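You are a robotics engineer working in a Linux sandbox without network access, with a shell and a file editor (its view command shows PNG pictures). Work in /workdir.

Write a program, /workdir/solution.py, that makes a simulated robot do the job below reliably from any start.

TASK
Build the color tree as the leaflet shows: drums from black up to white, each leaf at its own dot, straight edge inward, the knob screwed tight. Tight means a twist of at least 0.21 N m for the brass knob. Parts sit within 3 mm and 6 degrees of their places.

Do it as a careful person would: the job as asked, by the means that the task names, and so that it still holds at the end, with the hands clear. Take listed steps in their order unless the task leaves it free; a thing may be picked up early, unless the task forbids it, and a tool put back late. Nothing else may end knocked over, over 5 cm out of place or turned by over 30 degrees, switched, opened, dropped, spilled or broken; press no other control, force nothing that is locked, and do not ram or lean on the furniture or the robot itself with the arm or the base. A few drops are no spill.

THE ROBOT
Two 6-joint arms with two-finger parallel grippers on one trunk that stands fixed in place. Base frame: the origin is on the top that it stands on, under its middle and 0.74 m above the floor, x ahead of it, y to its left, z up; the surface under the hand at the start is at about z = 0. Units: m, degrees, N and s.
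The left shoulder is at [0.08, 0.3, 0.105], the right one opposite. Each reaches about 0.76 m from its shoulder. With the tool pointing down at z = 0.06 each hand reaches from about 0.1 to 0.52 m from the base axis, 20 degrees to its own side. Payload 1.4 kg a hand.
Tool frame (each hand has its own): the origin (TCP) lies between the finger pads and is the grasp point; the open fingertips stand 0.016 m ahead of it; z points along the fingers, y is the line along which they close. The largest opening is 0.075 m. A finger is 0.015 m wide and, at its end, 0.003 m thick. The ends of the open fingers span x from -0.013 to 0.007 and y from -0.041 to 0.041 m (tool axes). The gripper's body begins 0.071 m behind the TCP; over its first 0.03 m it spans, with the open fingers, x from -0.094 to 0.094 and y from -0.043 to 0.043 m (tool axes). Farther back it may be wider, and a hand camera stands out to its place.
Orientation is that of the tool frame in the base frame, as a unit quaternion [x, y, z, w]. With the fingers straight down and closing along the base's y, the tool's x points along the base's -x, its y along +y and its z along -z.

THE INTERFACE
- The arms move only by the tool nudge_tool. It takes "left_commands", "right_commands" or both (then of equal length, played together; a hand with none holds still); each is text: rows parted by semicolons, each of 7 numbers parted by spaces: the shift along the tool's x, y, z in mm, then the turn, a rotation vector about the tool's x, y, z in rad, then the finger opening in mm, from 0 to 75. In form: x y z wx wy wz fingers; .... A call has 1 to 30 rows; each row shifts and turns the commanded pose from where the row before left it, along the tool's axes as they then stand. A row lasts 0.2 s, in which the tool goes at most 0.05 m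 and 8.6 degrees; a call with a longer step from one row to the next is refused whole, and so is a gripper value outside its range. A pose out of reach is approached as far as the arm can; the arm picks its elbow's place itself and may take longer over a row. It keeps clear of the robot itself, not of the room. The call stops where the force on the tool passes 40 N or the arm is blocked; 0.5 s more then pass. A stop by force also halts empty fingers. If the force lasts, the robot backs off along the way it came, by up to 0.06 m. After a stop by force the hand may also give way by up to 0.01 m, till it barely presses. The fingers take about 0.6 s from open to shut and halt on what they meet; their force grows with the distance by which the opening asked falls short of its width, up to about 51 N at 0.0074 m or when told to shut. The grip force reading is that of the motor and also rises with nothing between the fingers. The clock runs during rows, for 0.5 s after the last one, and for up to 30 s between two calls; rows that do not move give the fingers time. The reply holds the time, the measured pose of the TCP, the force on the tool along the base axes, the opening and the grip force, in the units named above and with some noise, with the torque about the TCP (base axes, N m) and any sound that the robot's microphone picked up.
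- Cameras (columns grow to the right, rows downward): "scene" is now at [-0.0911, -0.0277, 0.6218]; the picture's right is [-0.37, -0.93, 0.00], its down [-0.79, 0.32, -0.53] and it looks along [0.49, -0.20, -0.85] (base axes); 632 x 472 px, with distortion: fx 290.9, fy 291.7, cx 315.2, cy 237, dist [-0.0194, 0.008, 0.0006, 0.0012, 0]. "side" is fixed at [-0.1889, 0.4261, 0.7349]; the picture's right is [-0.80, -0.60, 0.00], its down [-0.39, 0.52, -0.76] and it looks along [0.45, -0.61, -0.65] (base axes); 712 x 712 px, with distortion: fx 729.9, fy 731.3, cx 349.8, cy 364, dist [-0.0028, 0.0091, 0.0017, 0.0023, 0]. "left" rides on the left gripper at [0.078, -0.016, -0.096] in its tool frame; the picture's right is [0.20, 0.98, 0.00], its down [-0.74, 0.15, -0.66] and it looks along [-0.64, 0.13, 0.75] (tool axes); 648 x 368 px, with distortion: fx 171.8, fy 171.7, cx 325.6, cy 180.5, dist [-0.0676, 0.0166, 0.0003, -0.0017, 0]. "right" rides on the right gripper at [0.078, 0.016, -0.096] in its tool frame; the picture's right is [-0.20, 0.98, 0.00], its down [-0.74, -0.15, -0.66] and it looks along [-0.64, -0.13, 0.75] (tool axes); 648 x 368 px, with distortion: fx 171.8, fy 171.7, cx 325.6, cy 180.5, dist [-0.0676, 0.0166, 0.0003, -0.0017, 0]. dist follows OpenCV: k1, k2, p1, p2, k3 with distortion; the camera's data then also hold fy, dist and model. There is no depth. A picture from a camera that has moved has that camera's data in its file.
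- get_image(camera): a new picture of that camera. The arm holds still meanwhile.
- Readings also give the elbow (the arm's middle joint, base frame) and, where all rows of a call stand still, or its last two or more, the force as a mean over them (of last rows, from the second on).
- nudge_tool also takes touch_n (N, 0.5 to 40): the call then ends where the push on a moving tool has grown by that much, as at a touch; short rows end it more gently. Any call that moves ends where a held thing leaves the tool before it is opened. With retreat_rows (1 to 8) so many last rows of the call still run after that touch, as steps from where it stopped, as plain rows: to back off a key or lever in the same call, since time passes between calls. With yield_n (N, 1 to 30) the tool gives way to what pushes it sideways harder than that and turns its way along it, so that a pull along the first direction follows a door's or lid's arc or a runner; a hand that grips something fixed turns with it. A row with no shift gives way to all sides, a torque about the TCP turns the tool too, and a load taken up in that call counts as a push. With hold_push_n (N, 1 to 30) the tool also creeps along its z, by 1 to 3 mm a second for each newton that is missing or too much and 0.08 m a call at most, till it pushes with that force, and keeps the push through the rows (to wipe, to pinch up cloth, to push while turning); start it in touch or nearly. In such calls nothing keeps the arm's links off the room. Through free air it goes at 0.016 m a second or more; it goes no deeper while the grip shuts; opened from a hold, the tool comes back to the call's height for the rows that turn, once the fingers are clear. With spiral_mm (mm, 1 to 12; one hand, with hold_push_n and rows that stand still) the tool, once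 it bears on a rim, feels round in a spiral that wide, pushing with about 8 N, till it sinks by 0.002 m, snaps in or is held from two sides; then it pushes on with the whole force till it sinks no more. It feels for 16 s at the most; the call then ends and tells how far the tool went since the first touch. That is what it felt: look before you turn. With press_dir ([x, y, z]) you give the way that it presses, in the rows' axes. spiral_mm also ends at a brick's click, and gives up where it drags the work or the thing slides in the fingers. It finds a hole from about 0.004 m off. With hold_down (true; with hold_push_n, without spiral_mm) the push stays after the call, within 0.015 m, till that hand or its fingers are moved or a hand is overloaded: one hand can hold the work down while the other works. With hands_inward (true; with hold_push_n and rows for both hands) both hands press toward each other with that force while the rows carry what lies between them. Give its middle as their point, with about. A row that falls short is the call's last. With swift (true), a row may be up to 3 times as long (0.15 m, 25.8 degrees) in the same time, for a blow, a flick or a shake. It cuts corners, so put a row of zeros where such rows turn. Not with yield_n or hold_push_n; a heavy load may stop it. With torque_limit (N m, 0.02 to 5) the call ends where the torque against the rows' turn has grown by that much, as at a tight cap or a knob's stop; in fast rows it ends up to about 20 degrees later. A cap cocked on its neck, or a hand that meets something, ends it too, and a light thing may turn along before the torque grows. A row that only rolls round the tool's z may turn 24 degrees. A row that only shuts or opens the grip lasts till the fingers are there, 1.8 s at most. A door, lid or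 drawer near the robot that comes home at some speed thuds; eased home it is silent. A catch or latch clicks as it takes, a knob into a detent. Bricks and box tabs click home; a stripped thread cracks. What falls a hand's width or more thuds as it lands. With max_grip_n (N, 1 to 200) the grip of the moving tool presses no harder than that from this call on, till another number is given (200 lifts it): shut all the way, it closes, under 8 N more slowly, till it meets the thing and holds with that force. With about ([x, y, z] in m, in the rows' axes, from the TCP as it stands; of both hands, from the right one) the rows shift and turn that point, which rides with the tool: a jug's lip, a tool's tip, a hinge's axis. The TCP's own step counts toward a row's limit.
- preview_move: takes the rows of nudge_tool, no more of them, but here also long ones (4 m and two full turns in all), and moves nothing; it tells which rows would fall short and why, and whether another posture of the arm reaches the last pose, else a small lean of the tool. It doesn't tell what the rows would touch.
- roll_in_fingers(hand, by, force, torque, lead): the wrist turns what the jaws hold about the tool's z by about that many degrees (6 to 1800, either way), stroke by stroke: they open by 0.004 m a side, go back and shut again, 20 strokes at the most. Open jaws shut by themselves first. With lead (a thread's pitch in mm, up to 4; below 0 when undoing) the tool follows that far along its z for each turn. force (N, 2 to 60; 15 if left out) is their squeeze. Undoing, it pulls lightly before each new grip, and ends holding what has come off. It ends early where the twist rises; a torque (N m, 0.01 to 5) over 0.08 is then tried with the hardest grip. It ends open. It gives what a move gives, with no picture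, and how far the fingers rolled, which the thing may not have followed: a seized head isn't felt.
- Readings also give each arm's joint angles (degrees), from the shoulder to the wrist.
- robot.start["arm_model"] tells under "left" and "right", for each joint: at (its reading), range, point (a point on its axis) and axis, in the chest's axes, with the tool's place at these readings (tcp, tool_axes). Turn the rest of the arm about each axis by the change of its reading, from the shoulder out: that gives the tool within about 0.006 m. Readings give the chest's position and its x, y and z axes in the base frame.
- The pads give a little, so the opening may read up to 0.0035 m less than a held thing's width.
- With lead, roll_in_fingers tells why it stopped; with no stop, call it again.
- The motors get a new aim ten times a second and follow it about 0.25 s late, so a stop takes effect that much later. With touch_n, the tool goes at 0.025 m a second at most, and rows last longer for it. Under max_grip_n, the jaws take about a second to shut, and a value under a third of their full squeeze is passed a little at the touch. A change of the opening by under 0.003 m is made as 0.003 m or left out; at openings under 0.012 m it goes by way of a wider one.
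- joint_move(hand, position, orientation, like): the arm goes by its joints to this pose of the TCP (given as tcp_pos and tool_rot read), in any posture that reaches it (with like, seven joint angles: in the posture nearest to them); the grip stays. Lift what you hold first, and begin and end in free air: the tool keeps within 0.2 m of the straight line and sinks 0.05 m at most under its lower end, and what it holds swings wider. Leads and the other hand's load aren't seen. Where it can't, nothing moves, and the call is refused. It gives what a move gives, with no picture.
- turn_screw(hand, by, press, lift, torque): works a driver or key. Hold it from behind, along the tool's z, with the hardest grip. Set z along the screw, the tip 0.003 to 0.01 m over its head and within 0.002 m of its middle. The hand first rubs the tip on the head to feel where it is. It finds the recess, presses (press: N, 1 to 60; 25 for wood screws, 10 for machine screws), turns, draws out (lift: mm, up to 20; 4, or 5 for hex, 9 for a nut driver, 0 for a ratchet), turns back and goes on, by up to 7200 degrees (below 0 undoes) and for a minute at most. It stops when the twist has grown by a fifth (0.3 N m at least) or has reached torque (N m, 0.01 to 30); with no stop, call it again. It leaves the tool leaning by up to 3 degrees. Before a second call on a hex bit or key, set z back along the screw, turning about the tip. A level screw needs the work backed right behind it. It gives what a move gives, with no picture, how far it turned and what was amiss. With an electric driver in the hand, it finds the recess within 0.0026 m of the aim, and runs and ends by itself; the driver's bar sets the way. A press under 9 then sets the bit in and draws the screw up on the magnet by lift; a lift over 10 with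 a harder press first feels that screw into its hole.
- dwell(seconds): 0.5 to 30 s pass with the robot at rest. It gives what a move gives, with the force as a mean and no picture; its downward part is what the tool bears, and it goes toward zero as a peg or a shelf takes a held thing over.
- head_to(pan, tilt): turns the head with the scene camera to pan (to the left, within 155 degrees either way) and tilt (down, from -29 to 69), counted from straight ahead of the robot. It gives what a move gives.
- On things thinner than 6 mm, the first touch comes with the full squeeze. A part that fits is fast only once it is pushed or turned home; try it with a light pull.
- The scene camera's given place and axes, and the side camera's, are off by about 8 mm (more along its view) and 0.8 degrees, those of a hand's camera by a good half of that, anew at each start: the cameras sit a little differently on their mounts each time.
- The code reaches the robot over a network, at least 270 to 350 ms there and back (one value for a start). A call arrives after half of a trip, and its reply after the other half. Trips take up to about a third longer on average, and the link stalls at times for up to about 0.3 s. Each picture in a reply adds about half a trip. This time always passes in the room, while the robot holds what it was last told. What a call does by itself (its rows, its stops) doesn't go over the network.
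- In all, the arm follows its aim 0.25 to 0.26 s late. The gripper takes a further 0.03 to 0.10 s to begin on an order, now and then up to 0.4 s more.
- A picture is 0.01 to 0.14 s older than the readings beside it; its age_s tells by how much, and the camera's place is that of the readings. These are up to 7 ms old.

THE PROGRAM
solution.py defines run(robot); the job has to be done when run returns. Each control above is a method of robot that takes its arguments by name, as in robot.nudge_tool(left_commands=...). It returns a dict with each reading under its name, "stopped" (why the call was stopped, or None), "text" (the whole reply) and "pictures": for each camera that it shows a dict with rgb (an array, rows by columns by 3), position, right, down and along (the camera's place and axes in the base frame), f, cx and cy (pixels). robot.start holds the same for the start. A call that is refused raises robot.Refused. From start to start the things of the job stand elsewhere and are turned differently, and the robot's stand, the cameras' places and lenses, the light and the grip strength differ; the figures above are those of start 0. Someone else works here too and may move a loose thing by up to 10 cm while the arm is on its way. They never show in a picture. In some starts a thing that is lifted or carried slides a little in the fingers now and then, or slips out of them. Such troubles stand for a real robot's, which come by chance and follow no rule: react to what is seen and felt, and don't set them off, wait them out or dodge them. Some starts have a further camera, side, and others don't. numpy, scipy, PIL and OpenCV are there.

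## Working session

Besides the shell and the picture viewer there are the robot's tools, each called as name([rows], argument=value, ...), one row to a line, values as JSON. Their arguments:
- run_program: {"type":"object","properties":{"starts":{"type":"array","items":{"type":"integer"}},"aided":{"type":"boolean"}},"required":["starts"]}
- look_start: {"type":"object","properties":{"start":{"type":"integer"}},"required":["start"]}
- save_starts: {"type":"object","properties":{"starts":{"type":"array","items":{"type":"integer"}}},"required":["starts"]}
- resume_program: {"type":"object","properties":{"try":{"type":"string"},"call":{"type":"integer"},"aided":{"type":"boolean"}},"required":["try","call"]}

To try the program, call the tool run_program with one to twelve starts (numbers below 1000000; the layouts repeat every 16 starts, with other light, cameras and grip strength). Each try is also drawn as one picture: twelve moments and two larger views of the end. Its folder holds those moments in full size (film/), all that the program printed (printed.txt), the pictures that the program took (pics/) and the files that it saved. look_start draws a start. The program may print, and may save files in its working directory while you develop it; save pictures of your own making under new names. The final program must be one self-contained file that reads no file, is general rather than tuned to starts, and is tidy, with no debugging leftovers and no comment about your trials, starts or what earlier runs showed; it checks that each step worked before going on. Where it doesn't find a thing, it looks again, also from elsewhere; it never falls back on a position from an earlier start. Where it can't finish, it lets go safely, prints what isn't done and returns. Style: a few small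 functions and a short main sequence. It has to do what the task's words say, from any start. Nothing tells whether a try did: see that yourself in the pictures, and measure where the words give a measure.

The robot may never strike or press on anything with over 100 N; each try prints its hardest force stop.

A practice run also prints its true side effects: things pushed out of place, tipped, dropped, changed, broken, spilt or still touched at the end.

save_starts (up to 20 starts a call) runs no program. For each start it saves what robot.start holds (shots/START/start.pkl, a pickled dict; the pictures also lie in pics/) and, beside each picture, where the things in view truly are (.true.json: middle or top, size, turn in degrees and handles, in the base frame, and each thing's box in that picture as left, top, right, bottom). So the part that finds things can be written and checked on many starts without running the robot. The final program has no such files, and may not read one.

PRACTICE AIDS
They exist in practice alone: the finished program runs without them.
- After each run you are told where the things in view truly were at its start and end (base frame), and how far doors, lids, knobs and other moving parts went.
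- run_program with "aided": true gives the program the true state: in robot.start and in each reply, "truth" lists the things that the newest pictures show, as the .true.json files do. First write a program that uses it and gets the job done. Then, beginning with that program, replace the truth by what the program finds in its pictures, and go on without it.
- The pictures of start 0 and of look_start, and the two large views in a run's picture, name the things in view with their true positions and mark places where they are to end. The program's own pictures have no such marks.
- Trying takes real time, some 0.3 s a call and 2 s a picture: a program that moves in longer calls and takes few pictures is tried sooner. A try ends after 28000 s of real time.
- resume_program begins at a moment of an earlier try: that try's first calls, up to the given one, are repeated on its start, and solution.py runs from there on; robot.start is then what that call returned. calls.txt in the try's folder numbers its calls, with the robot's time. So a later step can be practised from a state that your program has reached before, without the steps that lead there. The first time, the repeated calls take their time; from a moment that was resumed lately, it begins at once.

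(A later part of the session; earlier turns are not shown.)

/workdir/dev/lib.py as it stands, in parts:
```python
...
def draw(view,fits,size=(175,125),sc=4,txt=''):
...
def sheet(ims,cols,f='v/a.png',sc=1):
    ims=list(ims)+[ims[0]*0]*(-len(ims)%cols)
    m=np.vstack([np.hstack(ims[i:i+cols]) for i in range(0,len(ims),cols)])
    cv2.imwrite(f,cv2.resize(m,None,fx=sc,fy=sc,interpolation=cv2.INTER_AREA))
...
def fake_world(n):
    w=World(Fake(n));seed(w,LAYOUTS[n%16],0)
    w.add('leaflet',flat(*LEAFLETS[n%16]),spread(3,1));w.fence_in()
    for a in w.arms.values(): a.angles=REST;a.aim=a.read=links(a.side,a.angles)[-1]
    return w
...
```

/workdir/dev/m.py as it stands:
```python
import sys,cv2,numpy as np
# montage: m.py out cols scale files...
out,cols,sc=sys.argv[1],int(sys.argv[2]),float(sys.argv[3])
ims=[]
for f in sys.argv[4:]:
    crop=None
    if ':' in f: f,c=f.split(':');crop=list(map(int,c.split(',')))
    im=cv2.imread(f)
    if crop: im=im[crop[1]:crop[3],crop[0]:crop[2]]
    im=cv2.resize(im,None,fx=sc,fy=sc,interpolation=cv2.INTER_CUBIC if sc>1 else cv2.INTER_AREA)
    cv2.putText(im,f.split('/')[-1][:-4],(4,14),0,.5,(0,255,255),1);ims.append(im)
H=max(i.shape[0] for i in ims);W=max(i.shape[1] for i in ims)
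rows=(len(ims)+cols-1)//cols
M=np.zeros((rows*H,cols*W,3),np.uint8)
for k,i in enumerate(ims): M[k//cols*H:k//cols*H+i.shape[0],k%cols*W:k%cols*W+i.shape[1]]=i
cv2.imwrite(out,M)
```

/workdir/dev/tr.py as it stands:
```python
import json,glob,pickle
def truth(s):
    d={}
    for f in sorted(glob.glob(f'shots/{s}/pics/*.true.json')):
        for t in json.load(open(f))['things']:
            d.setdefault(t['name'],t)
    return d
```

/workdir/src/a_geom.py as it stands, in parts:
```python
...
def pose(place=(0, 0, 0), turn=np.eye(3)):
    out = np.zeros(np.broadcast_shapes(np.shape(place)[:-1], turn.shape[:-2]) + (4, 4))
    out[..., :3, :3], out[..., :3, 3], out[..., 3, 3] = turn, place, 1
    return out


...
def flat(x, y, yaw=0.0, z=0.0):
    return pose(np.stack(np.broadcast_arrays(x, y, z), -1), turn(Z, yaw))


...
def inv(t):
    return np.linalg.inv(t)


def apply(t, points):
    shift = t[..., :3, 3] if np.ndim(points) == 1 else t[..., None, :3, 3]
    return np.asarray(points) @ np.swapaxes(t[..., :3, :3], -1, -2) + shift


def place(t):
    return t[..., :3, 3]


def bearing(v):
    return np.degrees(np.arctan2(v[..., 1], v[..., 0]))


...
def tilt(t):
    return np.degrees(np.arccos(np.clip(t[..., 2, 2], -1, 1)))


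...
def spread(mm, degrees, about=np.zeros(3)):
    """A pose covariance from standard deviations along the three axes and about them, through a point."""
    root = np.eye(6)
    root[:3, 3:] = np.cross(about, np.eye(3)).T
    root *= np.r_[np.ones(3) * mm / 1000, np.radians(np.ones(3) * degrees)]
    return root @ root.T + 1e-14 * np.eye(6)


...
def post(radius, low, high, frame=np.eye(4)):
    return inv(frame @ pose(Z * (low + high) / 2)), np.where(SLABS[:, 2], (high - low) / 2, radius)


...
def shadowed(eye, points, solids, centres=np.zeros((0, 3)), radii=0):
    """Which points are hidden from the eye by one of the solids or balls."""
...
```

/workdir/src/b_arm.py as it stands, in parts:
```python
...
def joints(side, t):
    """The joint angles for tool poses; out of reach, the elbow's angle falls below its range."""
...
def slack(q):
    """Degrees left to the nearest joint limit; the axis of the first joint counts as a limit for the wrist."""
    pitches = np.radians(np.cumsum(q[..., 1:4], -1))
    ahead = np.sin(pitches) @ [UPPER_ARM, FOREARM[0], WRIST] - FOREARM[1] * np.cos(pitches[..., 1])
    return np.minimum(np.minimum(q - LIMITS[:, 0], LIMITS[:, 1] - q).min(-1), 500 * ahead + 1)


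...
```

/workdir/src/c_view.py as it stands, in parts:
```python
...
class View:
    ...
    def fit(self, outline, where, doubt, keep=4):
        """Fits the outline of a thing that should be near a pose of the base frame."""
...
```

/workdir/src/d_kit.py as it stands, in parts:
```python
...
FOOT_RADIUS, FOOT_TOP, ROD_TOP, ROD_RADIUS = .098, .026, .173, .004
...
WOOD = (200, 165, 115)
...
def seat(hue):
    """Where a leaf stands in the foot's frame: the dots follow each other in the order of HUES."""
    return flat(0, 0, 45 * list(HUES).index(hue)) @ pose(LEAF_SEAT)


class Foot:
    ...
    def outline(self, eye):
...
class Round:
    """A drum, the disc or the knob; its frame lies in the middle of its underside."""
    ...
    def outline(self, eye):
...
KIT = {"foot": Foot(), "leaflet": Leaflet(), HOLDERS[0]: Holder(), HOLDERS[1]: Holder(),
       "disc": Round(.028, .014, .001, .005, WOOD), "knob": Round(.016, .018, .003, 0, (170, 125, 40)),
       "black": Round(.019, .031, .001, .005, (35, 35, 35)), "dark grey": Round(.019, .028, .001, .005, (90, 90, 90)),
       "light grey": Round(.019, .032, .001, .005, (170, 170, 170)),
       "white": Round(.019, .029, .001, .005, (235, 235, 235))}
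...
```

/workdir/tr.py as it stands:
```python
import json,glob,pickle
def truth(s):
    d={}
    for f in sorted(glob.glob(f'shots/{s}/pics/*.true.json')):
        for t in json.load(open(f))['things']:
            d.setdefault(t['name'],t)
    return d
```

```bash
cd /workdir; cat runs/040_start146/printed.txt | cut -c1-260 | head -5; cat src/c_view.py src/e_belief.py; sed -n 1,88p src/d_kit.py; cat dev/lib.py | cut -c1-200 | head -30; cat runs/044_start156/pics/846_left.json | tr -d ' \n' | cut -c1-600
```

```text
{'time_s': 1169.5, 'left_tcp_pos': [0.3979, -0.0917, 0.1138], 'left_tool_rot': [0.674, 0.584, -0.313, 0.327], 'left_contact_force': [-1.1, 3.9, 9.0], 'left_moment': [-0.13, 0.16, -0.04], 'left_gripper_width': 0.0034, 'left_grip_force': 54.2, 'left_joint angles
now pink [0.396, -0.099, 0.09, 87.0, 3] [-1.9 -0.6 12.   0.   0.  -0. ]
now red [0.348, -0.113, 0.078, 132.0, 1] [ 0.6 -0.8 -0.   0.   0.  -0. ]
now purple [0.44, -0.118, 0.078, 42.0, 1] [-0.2  1.3 -0.   0.   0.  -0. ]
[[0.391, -0.163, 0.042, -38.0, 0], [0.392, -0.163, 0.071, 135.0, 0], [0.392, -0.163, 0.101, 3.0, 0], [0.391, -0.163, 0.132, -176.0, 0]]
# ---------------------------------------------------------------- fitting outlines to pictures

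def tone(rgb):
    """Brightness and two colour axes on a log scale, so that steps hardly depend on the light."""
    return np.log(np.asarray(rgb, np.float32) + 20) @ np.float32([[.33, 1, .5], [.33, -1, .5], [.33, 0, -1]])


def chroma(rgb):
    return (tone(rgb) * [0, 1, 1]).round(2)


def edge(points, along, outward, step=(0, 0, 0), weight=1.0):
    """Outline samples: place, tangent, outward direction, expected step in tone inward, weight."""
    out = np.zeros((len(points), 13))
    out[:, :3], out[:, 3:6], out[:, 6:9] = points, unit(np.array(along, float)), unit(np.array(outward, float))
    out[:, 9:12], out[:, 12] = unit(np.array(step, float)), weight
    return out


def line(a, b, outward, count, **more):
    share = (np.arange(count)[:, None] + .5) / count
    return edge(a + share * np.subtract(b, a), np.subtract(b, a), outward, **more)


def ring(centre, radius, count, **more):
    angle = (np.arange(count) + .5) * 2 * np.pi / count
    outward = np.stack([np.cos(angle), np.sin(angle), 0 * angle], 1)
    return edge(centre + radius * outward, np.cross(Z, outward), outward, **more)


class Fit:
    """A thing's pose in the camera frame, what the picture alone tells of it, and how well it matched."""

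    def __init__(self, seen, information=None, pull=None, match=0, count=0, score=0):
        self.seen, self.information, self.pull = seen, information, pull
        self.match, self.count, self.score = match, count, score


class View:
    def __init__(self, picture):
        self.rgb = cv2.GaussianBlur(picture["rgb"].astype(np.float32), (0, 0), .6)
        self.tone = tone(self.rgb)
        self.focal = np.array([picture["f"], picture.get("fy", picture["f"])])
        self.centre = np.array([picture["cx"], picture["cy"]])
        self.dist = np.array(picture.get("dist", np.zeros(5)), float)
        axes = np.array([picture["right"], picture["down"], picture["along"]], float).T
        self.given = pose(picture["position"], Rotation.from_matrix(axes).as_matrix())
        self.pose = self.given
        self.free = np.zeros(self.rgb.shape[:2], np.float32)
        self.free[2:-2, 2:-2] = 1

    def pixels(self, points):
        """Where points of the camera frame show; those far outside the view land off the picture."""
        xy = points[..., :2] / np.maximum(points[..., 2:], 1e-3)
        x, y = np.moveaxis(np.clip(xy, -4, 4), -1, 0)
        k1, k2, p1, p2, k3 = self.dist
        r = x * x + y * y
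        gain = 1 + r * (k1 + r * (k2 + r * k3))
        u = x * gain + 2 * p1 * x * y + p2 * (r + 2 * x * x)
        v = y * gain + p1 * (r + 2 * y * y) + 2 * p2 * x * y
        return np.stack([u, v], -1) * self.focal + self.centre

    def read(self, image, uv):
        count = uv.size // 2
        rows = np.resize(uv.astype(np.float32), (count // 512 + 1, 512, 2))
        values = cv2.remap(image, rows, None, cv2.INTER_LINEAR).reshape(-1, *image.shape[2:])
        return values[:count].reshape(uv.shape[:-1] + image.shape[2:])

    def colours(self, points):
        """The colours at points of the base frame, and whether each is in sight."""
        uv = self.pixels(apply(inv(self.pose), points))
        return self.read(self.rgb, uv), self.read(self.free, uv) > .99

    def cover(self, points, margin):
        """Leaves out the part of the picture that a convex body covers (points in the camera frame)."""
        hull = cv2.convexHull(self.pixels(points).round().astype(np.int32))
        cv2.fillConvexPoly(self.free, hull, 0)
        cv2.polylines(self.free, [hull], True, 0, 2 * margin + 1)

    def tones(self, poses, points):
        """The tones at a thing's points, for each of many poses of the thing."""
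        parts = np.array_split(inv(self.pose) @ poses, len(poses) // 4000 + 1)
        return np.concatenate([self.read(self.tone, self.pixels(apply(seen, points))) for seen in parts])

    def scan(self, outline, poses, gap):
        """How well an outline shows at each of many poses, by the steps in tone across it."""
        inner, outer = (self.tones(poses, outline[:, :3] + way * outline[:, 6:9]) for way in (-gap, gap))
        size, signed = length(inner - outer), ((inner - outer) * outline[:, 9:12]).sum(-1)
        score = np.where(outline[:, 9:12].any(1), signed, size) / (size + .15)
        return (score * inner.any(-1) * outer.any(-1)).mean(1)

    def lay(self, outline, seen):
        """An outline's pixels, outward normals, and the pixels' change with a small motion of the thing."""
        points = outline[:, :3]
        uv = self.pixels(apply(seen, points))
        slope = np.stack([self.pixels(apply(seen, points + 1e-5 * a)) - uv for a in (X, Y, Z)], 2) / 1e-5
        along = unit(np.einsum("nij,nj->ni", slope, outline[:, 3:6]))
        normal = along[:, ::-1] * [1, -1]
        normal *= np.sign(np.einsum("ni,nij,nj->n", normal, slope, outline[:, 6:9]) + 1e-9)[:, None]
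        return uv, normal, np.concatenate([slope, np.cross(points[:, None], slope)], 2)

    def edge_maps(self, outline, uv, normal, reach, blur):
        """For each sample, how much the places around it look like its edge."""
        smooth = cv2.GaussianBlur(self.tone, (0, 0), blur)
        grid = np.stack(np.meshgrid(*[np.arange(-reach, reach + 1)] * 2), -1).reshape(-1, 2)
        at = uv[:, None] + grid
        gx, gy = (self.read(cv2.Sobel(smooth, -1, *d) * (blur + .6) / 3.2, at) for d in ((1, 0), (0, 1)))
        nx, ny = normal.astype(np.float32).T[:, :, None, None]
        across, along = -(gx * nx + gy * ny), np.linalg.norm(gx * ny - gy * nx, axis=2)
        size = np.linalg.norm(across, axis=2)
        signed = np.einsum("npc,nc->np", across, outline[:, 9:12].astype(np.float32))
        score = np.where(outline[:, 9:12].any(1)[:, None], signed, size) - along
        return np.maximum(score / (size + along + .1), -.2) * (self.read(self.free, at) > .5)

    def search(self, outline, seen, doubt, keep):
        """The likeliest few poses within the doubt, by a random search that narrows."""
        uv, normal, slope = self.lay(outline, seen)
        root = np.linalg.cholesky(doubt)
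        moves = (slope @ root).astype(np.float32)
        wide = np.percentile(np.linalg.norm(moves, axis=2), 90)
        reach = int(np.clip(3 * wide, 3, 45))
        maps = self.edge_maps(outline, uv, normal, reach, np.clip(wide / 8, .6, 1.3))
        rows = np.arange(len(outline))[:, None]
        chance = np.random.default_rng(0)
        tries = chance.normal(size=(int(np.clip(150 * wide ** 2, 1000, 12000)), 6)) * 1.2
        for narrow in (2.5, 1.5, 1, .6, 0):
            shift = np.clip(np.rint(moves @ tries.T.astype(np.float32)), -reach, reach).astype(int) + reach
            score = maps[rows, shift[:, 1] * (2 * reach + 1) + shift[:, 0]].sum(0) - .5 * (tries ** 2).sum(1)
            order = np.argsort(-score)[:400]
            best = []
            while len(order) and len(best) < keep + 8 * narrow:
                best.append(tries[order[0]])
                apart = np.abs(shift[:, :, order] - shift[:, :, order[:1]]).sum(1).mean(0)
                order = order[apart > 1.5]
            jitter = chance.normal(size=(80, len(best), 6)) * chance.uniform(.3, 2, (80, len(best), 1))
            tries = np.vstack([best, (best + jitter * min(narrow / wide, .5)).reshape(-1, 6)])
        return [seen @ motion(root @ b) for b in best]

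    def nearest_edges(self, outline, uv, normal, reach):
        """How far along its normal each sample's edge lies, and how clear that edge is."""
        offsets = np.arange(-reach - 1.5, reach + 1.51, .5)
        at = uv[:, None] + normal[:, None] * offsets[:, None]
        profile = self.read(self.rgb, at)
        size = np.linalg.norm(profile[:, :-2] - profile[:, 2:], axis=2)
        tones = tone(profile)
        step = tones[:, :-4] - tones[:, 4:]
        signed = np.einsum("npc,nc->np", step, outline[:, 9:12])
        clear = np.where(outline[:, 9:12].any(1)[:, None], signed, np.linalg.norm(step, axis=2))
        before, here, after = size[:, :-2], size[:, 1:-1], size[:, 2:]
        clear = np.maximum(clear, 0) * (here > before) * (here >= after) * (self.read(self.free, at)[:, 2:-2] > .5)
        clear = clear ** 2 / (clear ** 2 + .05 ** 2) * (1 + .3 * np.minimum(clear, 1)) / 1.3
        pick = np.arange(len(uv)), (clear * np.exp(-.5 * (offsets[2:-2] / reach) ** 2)).argmax(1)
        finer = .25 * (before - after)[pick] / np.minimum((before - 2 * here + after)[pick], -1e-6)
        return offsets[2:-2][pick[1]] + np.clip(finer, -.3, .3), clear[pick]

    def refine(self, outline, seen, expected, doubt):
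        firm = np.linalg.inv(doubt)
        for reach in (3, 2.5, 2, 1.5, 1.5, 1.5):
            uv, normal, slope = self.lay(outline, seen)
            gap, clear = self.nearest_edges(outline, uv, normal, reach)
            rows = np.einsum("ni,nij->nj", normal, slope)
            off, change = vector(inv(expected) @ seen), np.zeros(6)
            for _ in range(3):
                agree = clear / (1 + ((gap - rows @ change) / (.35 * reach)) ** 2) ** 2
                weight = agree * outline[:, 12] / .5 ** 2
                information = rows.T @ (rows * weight[:, None])
                change = np.linalg.solve(information + firm, rows.T @ (weight * gap) - firm @ off)
            seen = seen @ motion(change)
        count = (self.read(self.free, uv) > .5).sum()
        pull = firm @ (off + change)
        fit = Fit(seen, information, pull, agree.sum() / max(count, 1), count, agree.sum() - .5 * (off + change) @ pull)
        fit.uv, fit.agree = uv, agree  #DBG
        return fit

    def fit(self, outline, where, doubt, keep=4):
        """Fits the outline of a thing that should be near a pose of the base frame."""
        expected = inv(self.pose) @ where
        if len(outline) < 8 or self.colours(apply(where, outline[:, :3]))[1].sum() < 8:
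            return Fit(expected)
        fits = [self.refine(outline, seen, expected, doubt) for seen in self.search(outline, expected, doubt, keep)]
        return max(fits, key=lambda fit: fit.score)


# ---------------------------------------------------------------- what is known, and how well

def shifted(value, change):
    return value @ motion(change) if value.ndim == 2 else value + change


class Belief:
    """Named poses and offsets with one joint covariance: an extended Kalman filter."""

    def __init__(self):
        self.values, self.rows, self.cov = {}, {}, np.zeros((0, 0))

    def put(self, name, value, cov):
        if name not in self.rows:
            self.rows[name] = len(self.cov) + np.arange(len(cov))
            self.cov = np.pad(self.cov, (0, len(cov)))
        self.values[name] = value
        self.loosen(name, cov, keep=0)

    def loosen(self, name, cov, keep=1.0):
        rows = self.rows[name]
        self.cov[rows] *= np.reshape(keep, (-1, 1))
        self.cov[:, rows] *= keep
        self.cov[np.ix_(rows, rows)] += cov

    def slope(self, function):
        """The pose that a function makes of the values, and its change with each of them."""
        used = set()
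        base = function(lambda name: used.add(name) or self.values[name])
        slope = np.zeros((6, len(self.cov)))
        for name in used:
            varied = self.values | {name: shifted(self.values[name], 1e-6 * np.eye(len(self.rows[name])))}
            slope[:, self.rows[name]] = vector(inv(base) @ function(varied.get)).T / 1e-6
        return base, slope

    def doubt(self, function):
        slope = self.slope(function)[1]
        return slope @ self.cov @ slope.T

    def redefine(self, name, function):
        self.values[name], slope = self.slope(function)
        change = np.eye(len(self.cov))
        change[self.rows[name]] = slope
        self.cov = change @ self.cov @ change.T

    def observe(self, function, fit, noise):
        """Takes in a measurement of the function's pose."""
        before, change = self.values, np.zeros(len(self.cov))
        for _ in range(2):
            expected, slope = self.slope(function)
            share = self.cov @ slope.T @ inv(np.eye(6) + fit.information @ (slope @ self.cov @ slope.T + noise))
            change = share @ (fit.information @ (vector(inv(expected) @ fit.seen) + slope @ change) + fit.pull)
            self.values = {name: shifted(value, change[self.rows[name]]) for name, value in before.items()}
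        self.cov -= share @ fit.information @ slope @ self.cov
        self.cov = (self.cov + self.cov.T) / 2


# ---------------------------------------------------------------- the shapes of the fingers and the kit

FINGER_BACK = np.array([[6.7, 3.3, 12.5], [6.7, 5, 3.5], [6.7, 7.2, -8.5], [6.7, 13.7, -25.5], [6, 25.2, -50.5]]) / 1000
FINGER_PAD = np.array([[-9.8, .4, 12.5], [-17.8, .4, 3.5], [-25.8, .4, -8.5], [-37.8, .4, -25.5]]) / 1000
FINGER_TIP = np.array([[6.7, .5, 16.5], [6.7, 2.5, 16.5]]) / 1000
FINGER_ROOT = np.array([[6, 27, -70], [6, 0, -70], [-60, 0, -60]]) / 1000
PALM = np.array([[x, y, z] for x in (.012, -.09) for y in (-.06, .06) for z in (-.056, -.085)])

FOOT_RADIUS, FOOT_TOP, ROD_TOP, ROD_RADIUS = .098, .026, .173, .004
DOT_CIRCLE, DOT_RADIUS = .0806, .0076
CHIP_WIDTH, CHIP_HEIGHT, TAB_HEIGHT, LEAF_HEIGHT, LEAF_HALF = .021, .0234, .015, .132, .002
TAB_INNER, TAB_OUTER, TAB_WIDTH = .0015, .0405, .039
LEAF_SEAT = np.array([.024, 0, .012])
WOOD = (200, 165, 115)
HUES = {"yellow": (232, 205, 85), "green": (65, 145, 75), "teal": (60, 155, 150), "blue": (50, 85, 165),
        "purple": (110, 60, 130), "pink": (215, 135, 160), "red": (190, 55, 50), "orange": (220, 135, 65)}
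DARKER, LIGHTER = (-1, 0, 0), (1, 0, 0)


def finger(points, opening, sign):
    return (points + Y * opening / 2) * [1, sign, 1]


def finger_outline(opening):
    parts = []
    for sign in (1, -1):
        for points, outward, count in ((FINGER_BACK, sign * Y, 4), (FINGER_PAD, -sign * Y, 4), (FINGER_TIP, X + Z, 2)):
            points = finger(points, opening, sign)
            parts += [line(a, b, outward, count, step=DARKER, weight=.3) for a, b in zip(points, points[1:])]
    return np.vstack(parts)


def seat(hue):
    """Where a leaf stands in the foot's frame: the dots follow each other in the order of HUES."""
    return flat(0, 0, 45 * list(HUES).index(hue)) @ pose(LEAF_SEAT)


class Foot:
    balls = np.zeros((0, 4))

    def outline(self, eye):
        parts = []
        for index, hue in enumerate(HUES.values()):
            out, side, _ = turn(Z, 45 * index).T
            parts.append(ring(out * DOT_CIRCLE + Z * FOOT_TOP, DOT_RADIUS, 14, step=tone(hue) - tone(WOOD)))
            for sign in (1, -1):
                at = Z * FOOT_TOP + sign * side * .003
                parts.append(line(at + out * .028, at + out * .061, sign * side, 4, step=DARKER, weight=.05))
        return np.vstack(parts)

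    def solids(self, frame):
        return [post(FOOT_RADIUS, 0, FOOT_TOP, frame), post(ROD_RADIUS, 0, ROD_TOP, frame)]


class Round:
    """A drum, the disc or the knob; its frame lies in the middle of its underside."""

    def __init__(self, radius, height, bevel, hole, colour):
        self.radius, self.height, self.bevel, self.hole, self.colour = radius, height, bevel, hole, colour
        self.span, self.opening = 2 * radius, min(2 * radius + .02, .075)
        self.middle, self.balls = Z * height / 2, np.array([[0, 0, height / 2, radius]])
        self.flipped, self.lying = pose(Z * height, turn(X, 180)), pose(Z * radius, turn(X, -90)) @ pose(-self.middle)

    def outline(self, eye):
        step = chroma(self.colour)
        rim = ring(np.zeros(3), self.radius - self.bevel, 32, step=step, weight=.3)
        out = rim[:, 6:9].copy()
        ray = eye - rim[:, :3] - Z * self.height / 2
        normal = unit(np.sign(ray[:, 2:]) * (out * ray[:, 2:] - Z * (ray * out).sum(1)[:, None]))
        rim[:, :3] += self.bevel * normal + Z * np.where(normal[:, 2:] > 0, self.height - self.bevel, self.bevel)
        rim[:, 6:9] = normal
        parts = [rim]
        if eye[2] > self.height:
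            crease = ring(Z * (self.height - .3 * self.bevel), self.radius - .3 * self.bevel, 24, weight=.1)
            parts.append(crease[(crease[:, 6:9] @ eye) > self.radius + .3 * length(eye[:2])])
            if self.hole:
                parts.append(ring(Z * self.height, self.hole, 10, step=DARKER, weight=.3))
        grazing = np.degrees(np.arccos(min(self.radius / length(eye[:2]), 1)))
        for sign in (1, -1):
            out = turn(Z, bearing(eye) + sign * grazing) @ X
            parts.append(line(out * self.radius + Z * self.bevel, out * self.radius + Z * (self.height - self.bevel),
                              out, round(self.height / .004), step=step, weight=.3))
        return np.vstack(parts)

    def solids(self, frame):
        return [post(self.radius, 0, self.height, frame)]


import sys,glob,pickle,json
sys.path.insert(0,'/workdir/dev')
for _f in sorted(glob.glob('/workdir/src/[a-z]*_*.py')): exec(compile(open(_f).read(),_f,'exec'))
for _f in ('layouts','dbg'): exec(compile(open(f'/workdir/dev/{_f}.py').read(),_f+'.py','exec'))
np.set_printoptions(precision=2,suppress=True,linewidth=200)
from tr import truth
def draw(view,fits,size=(175,125),sc=4,txt=''):
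    v=cv2.resize(view.rgb[...,::-1].clip(0,255).astype(np.uint8),None,fx=sc,fy=sc,interpolation=cv2.INTER_CUBIC)
    m=cv2.resize(view.free,None,fx=sc,fy=sc)<.5;v[m]=v[m]*.7+[60,0,0]
    fits=[f for f in fits if hasattr(f,'uv')]
    for f in fits:
        for u,w in zip(f.uv,f.agree): cv2.circle(v,tuple(((u+.5)*sc-.5).round().astype(int).clip(-9999,9999)),1,(0,255,0) if w>.35 else (0,0,255),-1)
    c=np.clip(np.median(fits[0].uv,0),0,view.rgb.shape[1::-1])*sc if fits else np.array(v.shape[1::-1])/2
    v=cv2.getRectSubPix(v,(size[0]*sc,size[1]*sc),tuple(map(float,c.round())))
    cv2.putText(v,txt,(4,14),0,.5,(0,255,255),1)
    return v
def sheet(ims,cols,f='v/a.png',sc=1):
    ims=list(ims)+[ims[0]*0]*(-len(ims)%cols)
    m=np.vstack([np.hstack(ims[i:i+cols]) for i in range(0,len(ims),cols)])
    cv2.imwrite(f,cv2.resize(m,None,fx=sc,fy=sc,interpolation=cv2.INTER_AREA))
def tcp_of(rd,h): return pose(rd[h+'_tcp_pos'],Rotation.from_quat(rd[h+'_tool_rot']).as_matrix())
def adjoint(t):
    out = np.kron(np.eye(2), t[:3, :3])
    out[:3, 3:] = np.cross(t[:3, 3], t[:3, :3].T).T
    return out

class Fake:
    """kinematic stand-in"""
    def __init__(s,n): s.start=pickle.load(open(f'/workdir/shots/{n}/start.pkl','rb'))
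def fake_world(n):
{"position":[0.116,-0.0617,0.0921],"right":[0.8628,0.448,-0.2342],"down":[0.0987,0.305,0.9472],"along":[0.4958,-0.8404,0.2189],"f":171.8,"cx":325.6,"cy":180.5,"fy":171.7,"dist":[-0.0676,0.0166,0.0003,-0.0017,0],"model":"radial","age_s":0.072}
```

```bash
cd /workdir && cat > /tmp/t1.py <<'E'
exec(open('/workdir/dev/lib.py').read())
def load(f):
    p=json.load(open(f+'.json'));p['rgb']=cv2.imread(f+'.png')[...,::-1];return View(p)
P='runs/044_start156/pics/'
read=pose([0.1765, -0.1686, 0.118],Rotation.from_quat([0.466, 0.715, -0.311, 0.418]).as_matrix())
mount=inv(read)@load(P+'846_left').given
print('mount',mount)
ims=[]
for n,hue in (('846','red'),('860','red'),('944','red'),('772','pink'),('786','pink'),('800','pink')):
    v=load(P+n+'_left');F=flat(.221,-.24,-155)
    ol=KIT['foot'].outline(None)
    solids=[s for h in ('yellow','green','teal','blue','purple')+(('pink',) if hue=='red' else ()) for s in KIT[h].solids(seat(h))]+[post(.019,0,.15)]+KIT[hue].solids(pose(.02*Z)@seat(hue))
    eye=apply(inv(F),place(v.pose));ol=ol[~shadowed(eye,ol[:,:3]+.0005*Z,solids)]
    rim=Round(FOOT_RADIUS,FOOT_TOP,.002,0,WOOD).outline(eye);rim=rim[~shadowed(eye,rim[:,:3],solids)]
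    for name,o in (('dots',ol),('dots+rim',np.vstack([ol,rim]))):
        f=v.fit(o,F,spread(10,4),8)
        f=v.fit(o,v.pose@f.seen,spread(3,3),4)
        T=inv(seat(hue))@inv(f.seen)@inv(mount)
        C=np.linalg.inv(f.information)
        print(n,hue,name,round(f.match,2),f.count,'tool',(place(T)*1000).round(1),'yaw',round(bearing(-T[:3,1])-90,1),'roll',round(np.degrees(T[2,1]),1),'sd',np.degrees(np.sqrt(np.diag(C))[3:]))
    ims.append(draw(v,[f],(200,110),4,n))
sheet(ims,2)
E
python3 /tmp/t1.py
```

```text
mount [[ 0.2  -0.74 -0.64  0.08]
 [ 0.98  0.15  0.13 -0.01]
 [-0.   -0.66  0.75 -0.1 ]
 [ 0.    0.    0.    1.  ]]
846 red dots 0.35 54 tool [66.2 -1.5 85. ] yaw -4.6 roll 0.1 sd [0.43 0.21 0.54]
846 red dots+rim 0.3 78 tool [66.3 -1.8 85.1] yaw -4.9 roll 0.0 sd [0.4  0.18 0.39]
860 red dots 0.34 54 tool [70.6 -0.3 84.8] yaw -4.5 roll -0.1 sd [0.43 0.23 0.61]
860 red dots+rim 0.3 78 tool [70.7 -0.6 84.9] yaw -4.7 roll -0.2 sd [0.39 0.2  0.38]
944 red dots 0.39 53 tool [62.1  0.3 86.9] yaw -4.2 roll -0.2 sd [0.34 0.22 0.51]
944 red dots+rim 0.34 77 tool [62.4  0.2 87.1] yaw -4.4 roll -0.3 sd [0.33 0.19 0.36]
772 pink dots 0.33 79 tool [63.4 -2.5 92.9] yaw -2.7 roll 0.2 sd [0.23 0.17 0.28]
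772 pink dots+rim 0.27 107 tool [63.3 -2.7 92.9] yaw -2.9 roll 0.2 sd [0.23 0.16 0.28]
786 pink dots 0.32 79 tool [68.3 -1.9 92.3] yaw -1.8 roll 0.4 sd [0.23 0.18 0.3 ]
786 pink dots+rim 0.29 107 tool [69.1 -2.1 92.7] yaw -1.7 roll 0.3 sd [0.24 0.16 0.28]
800 pink dots 0.32 79 tool [66.3  1.  92.4] yaw -1.5 roll 0.3 sd [0.25 0.17 0.32]
800 pink dots+rim 0.3 107 tool [66.3  0.4 92.3] yaw -2.1 roll 0.2 sd [0.23 0.15 0.34]
```

View /workdir/v/a.png

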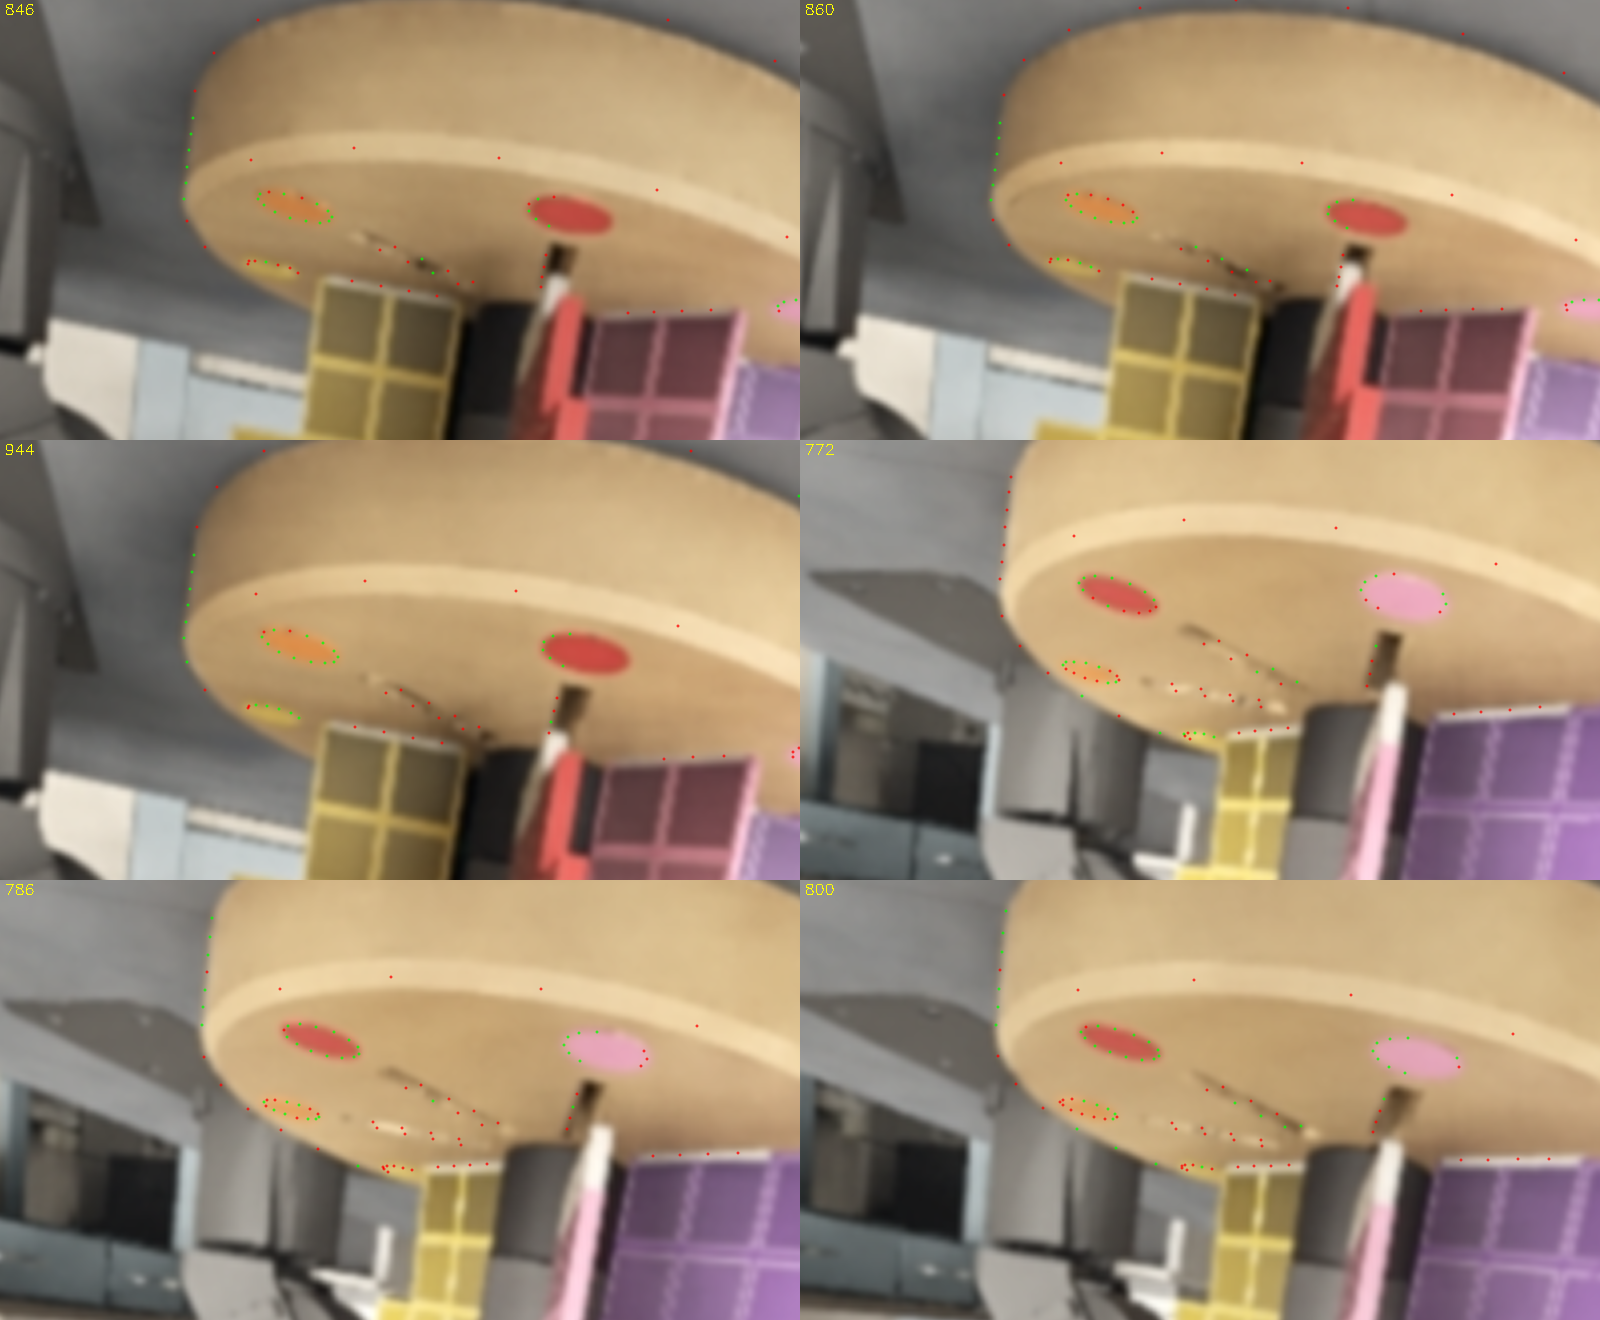

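```bash
cd /workdir && python3 - <<'E'
import glob,json,numpy as np
P='runs/044_start156/'
calls=[l.split() for l in open(P+'calls.txt')]
pics=sorted(f for f in glob.glob(P+'pics/*.json') if not f.split('/')[-1].startswith('000'))
g=[c for c in calls if c[3]=='get_image'];print(len(g),len(pics))
out=[]
for c,f in zip(g,pics):
    p=json.load(open(f));n=f.split('/')[-1][:-5]
    if 250<float(c[1])<1850: out.append(f"{n[:5]}@{float(c[1]):.0f}"+('' if 'scene' in n else "(%d,%d,%d)"%tuple(np.array(p['position'])*100)))
print(' '.join(out))
E
```

```text
278 278
118_r@260(10,-26,25) 121_r@267(9,-15,10) 123_r@271(10,-12,7) 126_r@275(10,-11,5) 128_r@277(10,-11,5) 131_r@285(9,-26,25) 133_r@289(9,-26,23) 140_r@302(9,-26,24) 145_r@311(12,-40,19) 147_r@315(12,-39,16) 149_r@319(11,-38,13) 151_r@322(11,-38,13) 159_r@336(14,-44,19) 162_r@342(19,-34,13) 165_r@346(19,-36,10) 167_r@349(18,-37,8) 169_r@352(18,-37,8) 173_r@362(10,-26,27) 176_r@366(10,-26,26) 182_r@380(10,-26,26) 186_r@387(15,-13,10) 188_r@391(16,-11,7) 190_r@394(17,-10,5) 192_r@397(17,-9,5) 195_r@404(9,-26,25) 198_r@408(9,-26,23) 204_r@421(10,-26,24) 206_r@427(16,-33,24) 218_r@457(10,-17,24) 220_r@464(17,15,16) 222_r@468(20,15,15) 224_r@472(23,16,13) 232_s@490 233_r@491(34,-20,21) 235_l@498(30,14,25) 237_l@502(34,14,24) 239_l@506(34,10,20) 241_l@510(34,7,18) 247_r@518(33,-24,23) 250_s@528 251_l@529(28,0,11) 252_l@530(28,0,11) 254_l@534(27,-3,9) 256_l@537(26,-4,8) 266_l@562(28,-1,11) 269_r@574(18,-51,18) 271_r@578(22,-51,17) 273_r@582(24,-51,14) 282_s@604 283_r@604(29,-4,20) 285_l@611(18,26,11) 287_l@615(22,27,11) 289_l@619(23,23,9) 291_l@622(23,20,8) 296_r@631(30,-6,24) 300_s@642 301_l@643(9,-2,11) 302_l@643(9,-2,11) 304_l@647(10,-4,10) 306_l@651(10,-6,9) 316_l@677(9,-3,13) 319_r@690(14,-33,24) 331_r@723(9,-18,24) 333_r@730(19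,-37,18) 335_r@734(23,-37,17) 337_r@738(25,-37,14) 343_s@750 344_r@751(28,-13,18) 346_l@758(18,19,14) 348_l@762(22,20,14) 350_l@766(23,15,11) 352_l@769(23,13,10) 356_r@775(28,-16,22) 359_s@784 360_l@785(24,0,11) 361_l@786(24,0,11) 363_l@790(23,-2,9) 365_l@793(23,-3,8) 374_l@819(24,0,12) 378_r@830(10,-28,26) 386_r@854(10,-24,26) 388_r@860(18,6,18) 390_r@864(21,6,17) 392_r@868(24,7,15) 398_s@882 399_r@883(30,-4,17) 401_l@889(18,27,19) 403_l@893(22,28,19) 405_l@897(23,24,15) 407_l@901(23,22,13) 411_r@907(31,-8,20) 414_s@917 415_l@918(13,0,11) 416_l@918(13,0,11) 418_l@922(13,-3,9) 420_l@926(14,-4,9) 429_l@952(13,-1,12) 432_r@964(14,-33,24) 443_r@996(9,-18,24) 446_r@1004(14,-33,24) 456_r@1032(9,-18,24) 458_r@1039(11,-29,26) 466_r@1063(10,-23,26) 468_r@1069(12,-30,26) 477_r@1094(10,-22,26) 481_l@1107(12,-1,12) 483_l@1110(12,-3,11) 485_l@1114(13,-5,8) 491_l@1129(12,-1,12) 494_l@1136(19,-2,19) 496_l@1140(22,-1,18) 498_l@1144(25,-1,15) 503_s@1159 504_l@1160(21,-1,24) 506_r@1167(0,-16,18) 508_r@1171(3,-19,18) 510_r@1175(5,-16,14) 512_r@1179(6,-14,12) 517_l@1188(22,1,27) 520_s@1202 521_r@1203(16,-11,19) 523_l@1210(12,21,31) 525_l@1214(16,21,31) 527_l@1218(16,16,29) 529_l@1221(16,13,28) 533_r@1227(16,-16,18) 536_s@1237 537_l@1238(31,0,12) 538_l@1238(31,0,12) 540_l@1242(30,-3,10) 542_l@1246(29,-4,10) 551_l@1271(31,-1,12) 554_r@1282(9,-18,24) 564_r@1311(14,-33,24) 566_r@1318(10,-18,25) 576_r@1348(14,-33,25) 578_r@1355(9,-20,25) 588_r@1381(13,-32,25) 592_l@1394(32,-2,13) 594_l@1398(32,-4,11) 596_l@1402(30,-6,9) 603_l@1419(32,-2,11) 606_r@1431(14,-33,24) 616_r@1459(10,-18,24) 618_r@1467(14,-33,24) 627_r@1495(10,-18,24) 629_r@1502(13,-32,25) 638_r@1530(10,-19,25) 643_l@1542(12,-1,12) 645_l@1546(12,-3,11) 647_l@1550(13,-5,9) 654_l@1567(12,-1,12) 656_l@1574(32,0,13) 658_l@1577(30,-2,11) 660_l@1581(29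,-4,10) 665_l@1592(32,-1,13) 667_l@1596(30,-2,11) 669_l@1600(29,-4,9) 677_l@1616(32,0,12) 680_r@1627(10,-18,24) 689_r@1654(14,-33,24) 691_r@1662(9,-18,24) 700_r@1690(14,-33,24) 702_r@1696(9,-20,25) 712_r@1723(14,-32,25) 716_l@1736(33,-2,12) 718_l@1740(32,-4,11) 720_l@1744(30,-7,9) 726_l@1758(33,-3,11) 729_r@1770(14,-33,24) 739_r@1798(9,-18,24) 741_r@1806(19,-41,18) 743_r@1810(23,-42,17) 745_r@1814(25,-42,14) 750_s@1832 751_r@1832(14,-16,12) 753_l@1839(18,15,25) 755_l@1843(22,14,25) 757_l@1847(21,11,20)
```

```bash
cd /workdir && P=runs/044_start156/pics; python3 dev/m.py v/a.png 2 2.4 $P/656_left.png:170,20,490,230 $P/658_left.png:170,20,490,230 $P/660_left.png:170,20,490,230 $P/665_left.png:170,20,490,230 $P/669_left.png:170,20,490,230 $P/677_left.png:170,20,490,230; awk '$2>1565 && $2<1620' runs/044_start156/calls.txt | awk '{printf "%s:%s:%s ", $1,$2,substr($4,1,3)}'; echo;  awk 'NR>1 && $4=="nudge_tool" && ($2-p)<1.45 {printf "%s:%s:%.1f ", $1,$2,$2-p} {p=$2}' runs/044_start156/calls.txt
```

```text
599:1565.1:nud 600:1566.8:nud 601:1567.1:get 602:1573.3:nud 603:1573.6:get 604:1577.1:nud 605:1577.4:get 606:1581.1:nud 607:1581.4:get 608:1584.7:nud 609:1586.5:nud 610:1588.2:nud 611:1591.5:nud 612:1591.8:get 613:1595.2:nud 614:1595.6:get 615:1599.2:nud 616:1599.6:get 617:1602.8:nud 618:1604.7:nud 619:1608.3:nud 620:1612.0:nud 621:1613.9:nud 622:1615.5:nud 623:1615.9:get 
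35:107.0:1.0 40:122.2:1.4 60:186.9:1.3 116:311.1:1.0 142:362.1:1.4 240:591.6:1.2 341:853.5:1.4 428:1093.2:1.4 432:1106.2:1.4 525:1347.8:1.4 533:1372.9:1.1 536:1381.0:1.4 582:1520.9:1.3 634:1654.0:1.2 653:1714.5:1.0 682:1798.0:1.4 770:2018.2:1.1 
```

View /workdir/v/a.png

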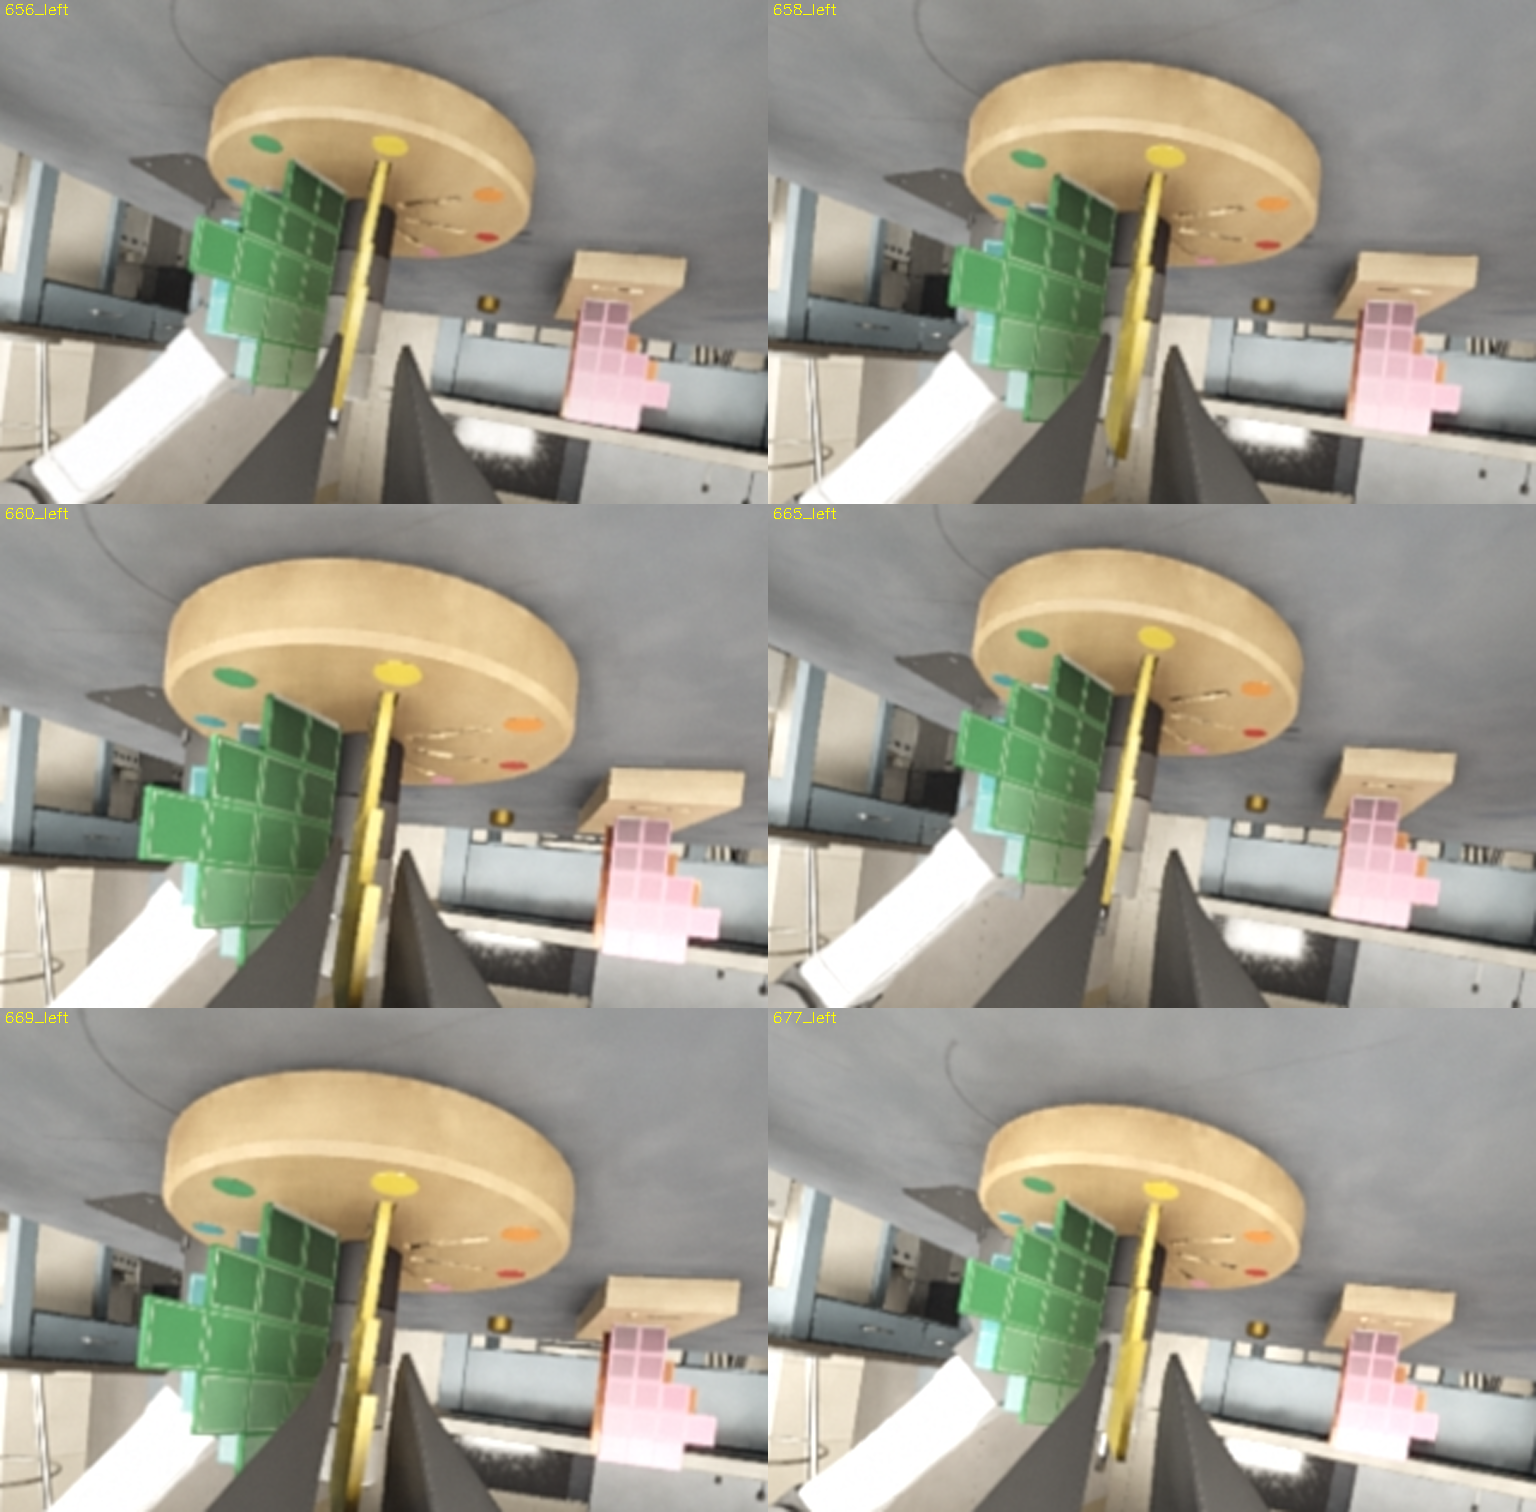

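```bash
cd /workdir && P=runs/044_start155; ls $P/film; tail -22 $P/calls.txt | awk '{printf "%s:%s:%s ", $1,$2,substr($4,1,3)}'; python3 dev/m.py v/a.png 2 1.2 $P/pics/586_right.png $P/pics/588_right.png $(ls $P/film/*.png | tail -2); cat > /tmp/t2.py <<'E'
exec(open('/workdir/dev/lib.py').read())
def load(f):
    p=json.load(open(f+'.json'));p['rgb']=cv2.imread(f+'.png')[...,::-1];return View(p)
w=fake_world(11);m=w.arms['right'].mount
for n in ('586','588'):
    T=load('runs/044_start155/pics/%s_right'%n).given@inv(m);print(place(T),tilt(T),joints('right',T),slack(joints('right',T)))
E
python3 /tmp/t2.py
```

```text
00_0s.png
01_61s.png
02_106s.png
03_193s.png
04_309s.png
05_443s.png
06_621s.png
07_708s.png
08_853s.png
09_1013s.png
10_1152s.png
11_1356s.png
520:1301.5:nud 521:1301.8:get 522:1305.2:nud 523:1305.5:get 524:1308.9:nud 525:1312.2:nud 526:1315.2:nud 527:1319.1:nud 528:1322.6:nud 529:1326.1:nud 530:1328.0:nud 531:1329.8:nud 532:1330.2:get 533:1336.3:nud 534:1336.7:pre 535:1343.7:nud 536:1347.5:nud 537:1347.9:get 538:1351.5:nud 539:1351.8:get 540:1353.5:nud 541:1355.4:nud [0.21 0.27 0.07] 133.13557913851898 [ 70.1   48.03  57.07  34.82  63.32 -29.65] 37.06803102546012
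[0.2  0.3  0.05] 133.20067987354784 [ 72.28  56.56  46.96  35.79  64.52 -28.2 ] 26.9605509558152
```

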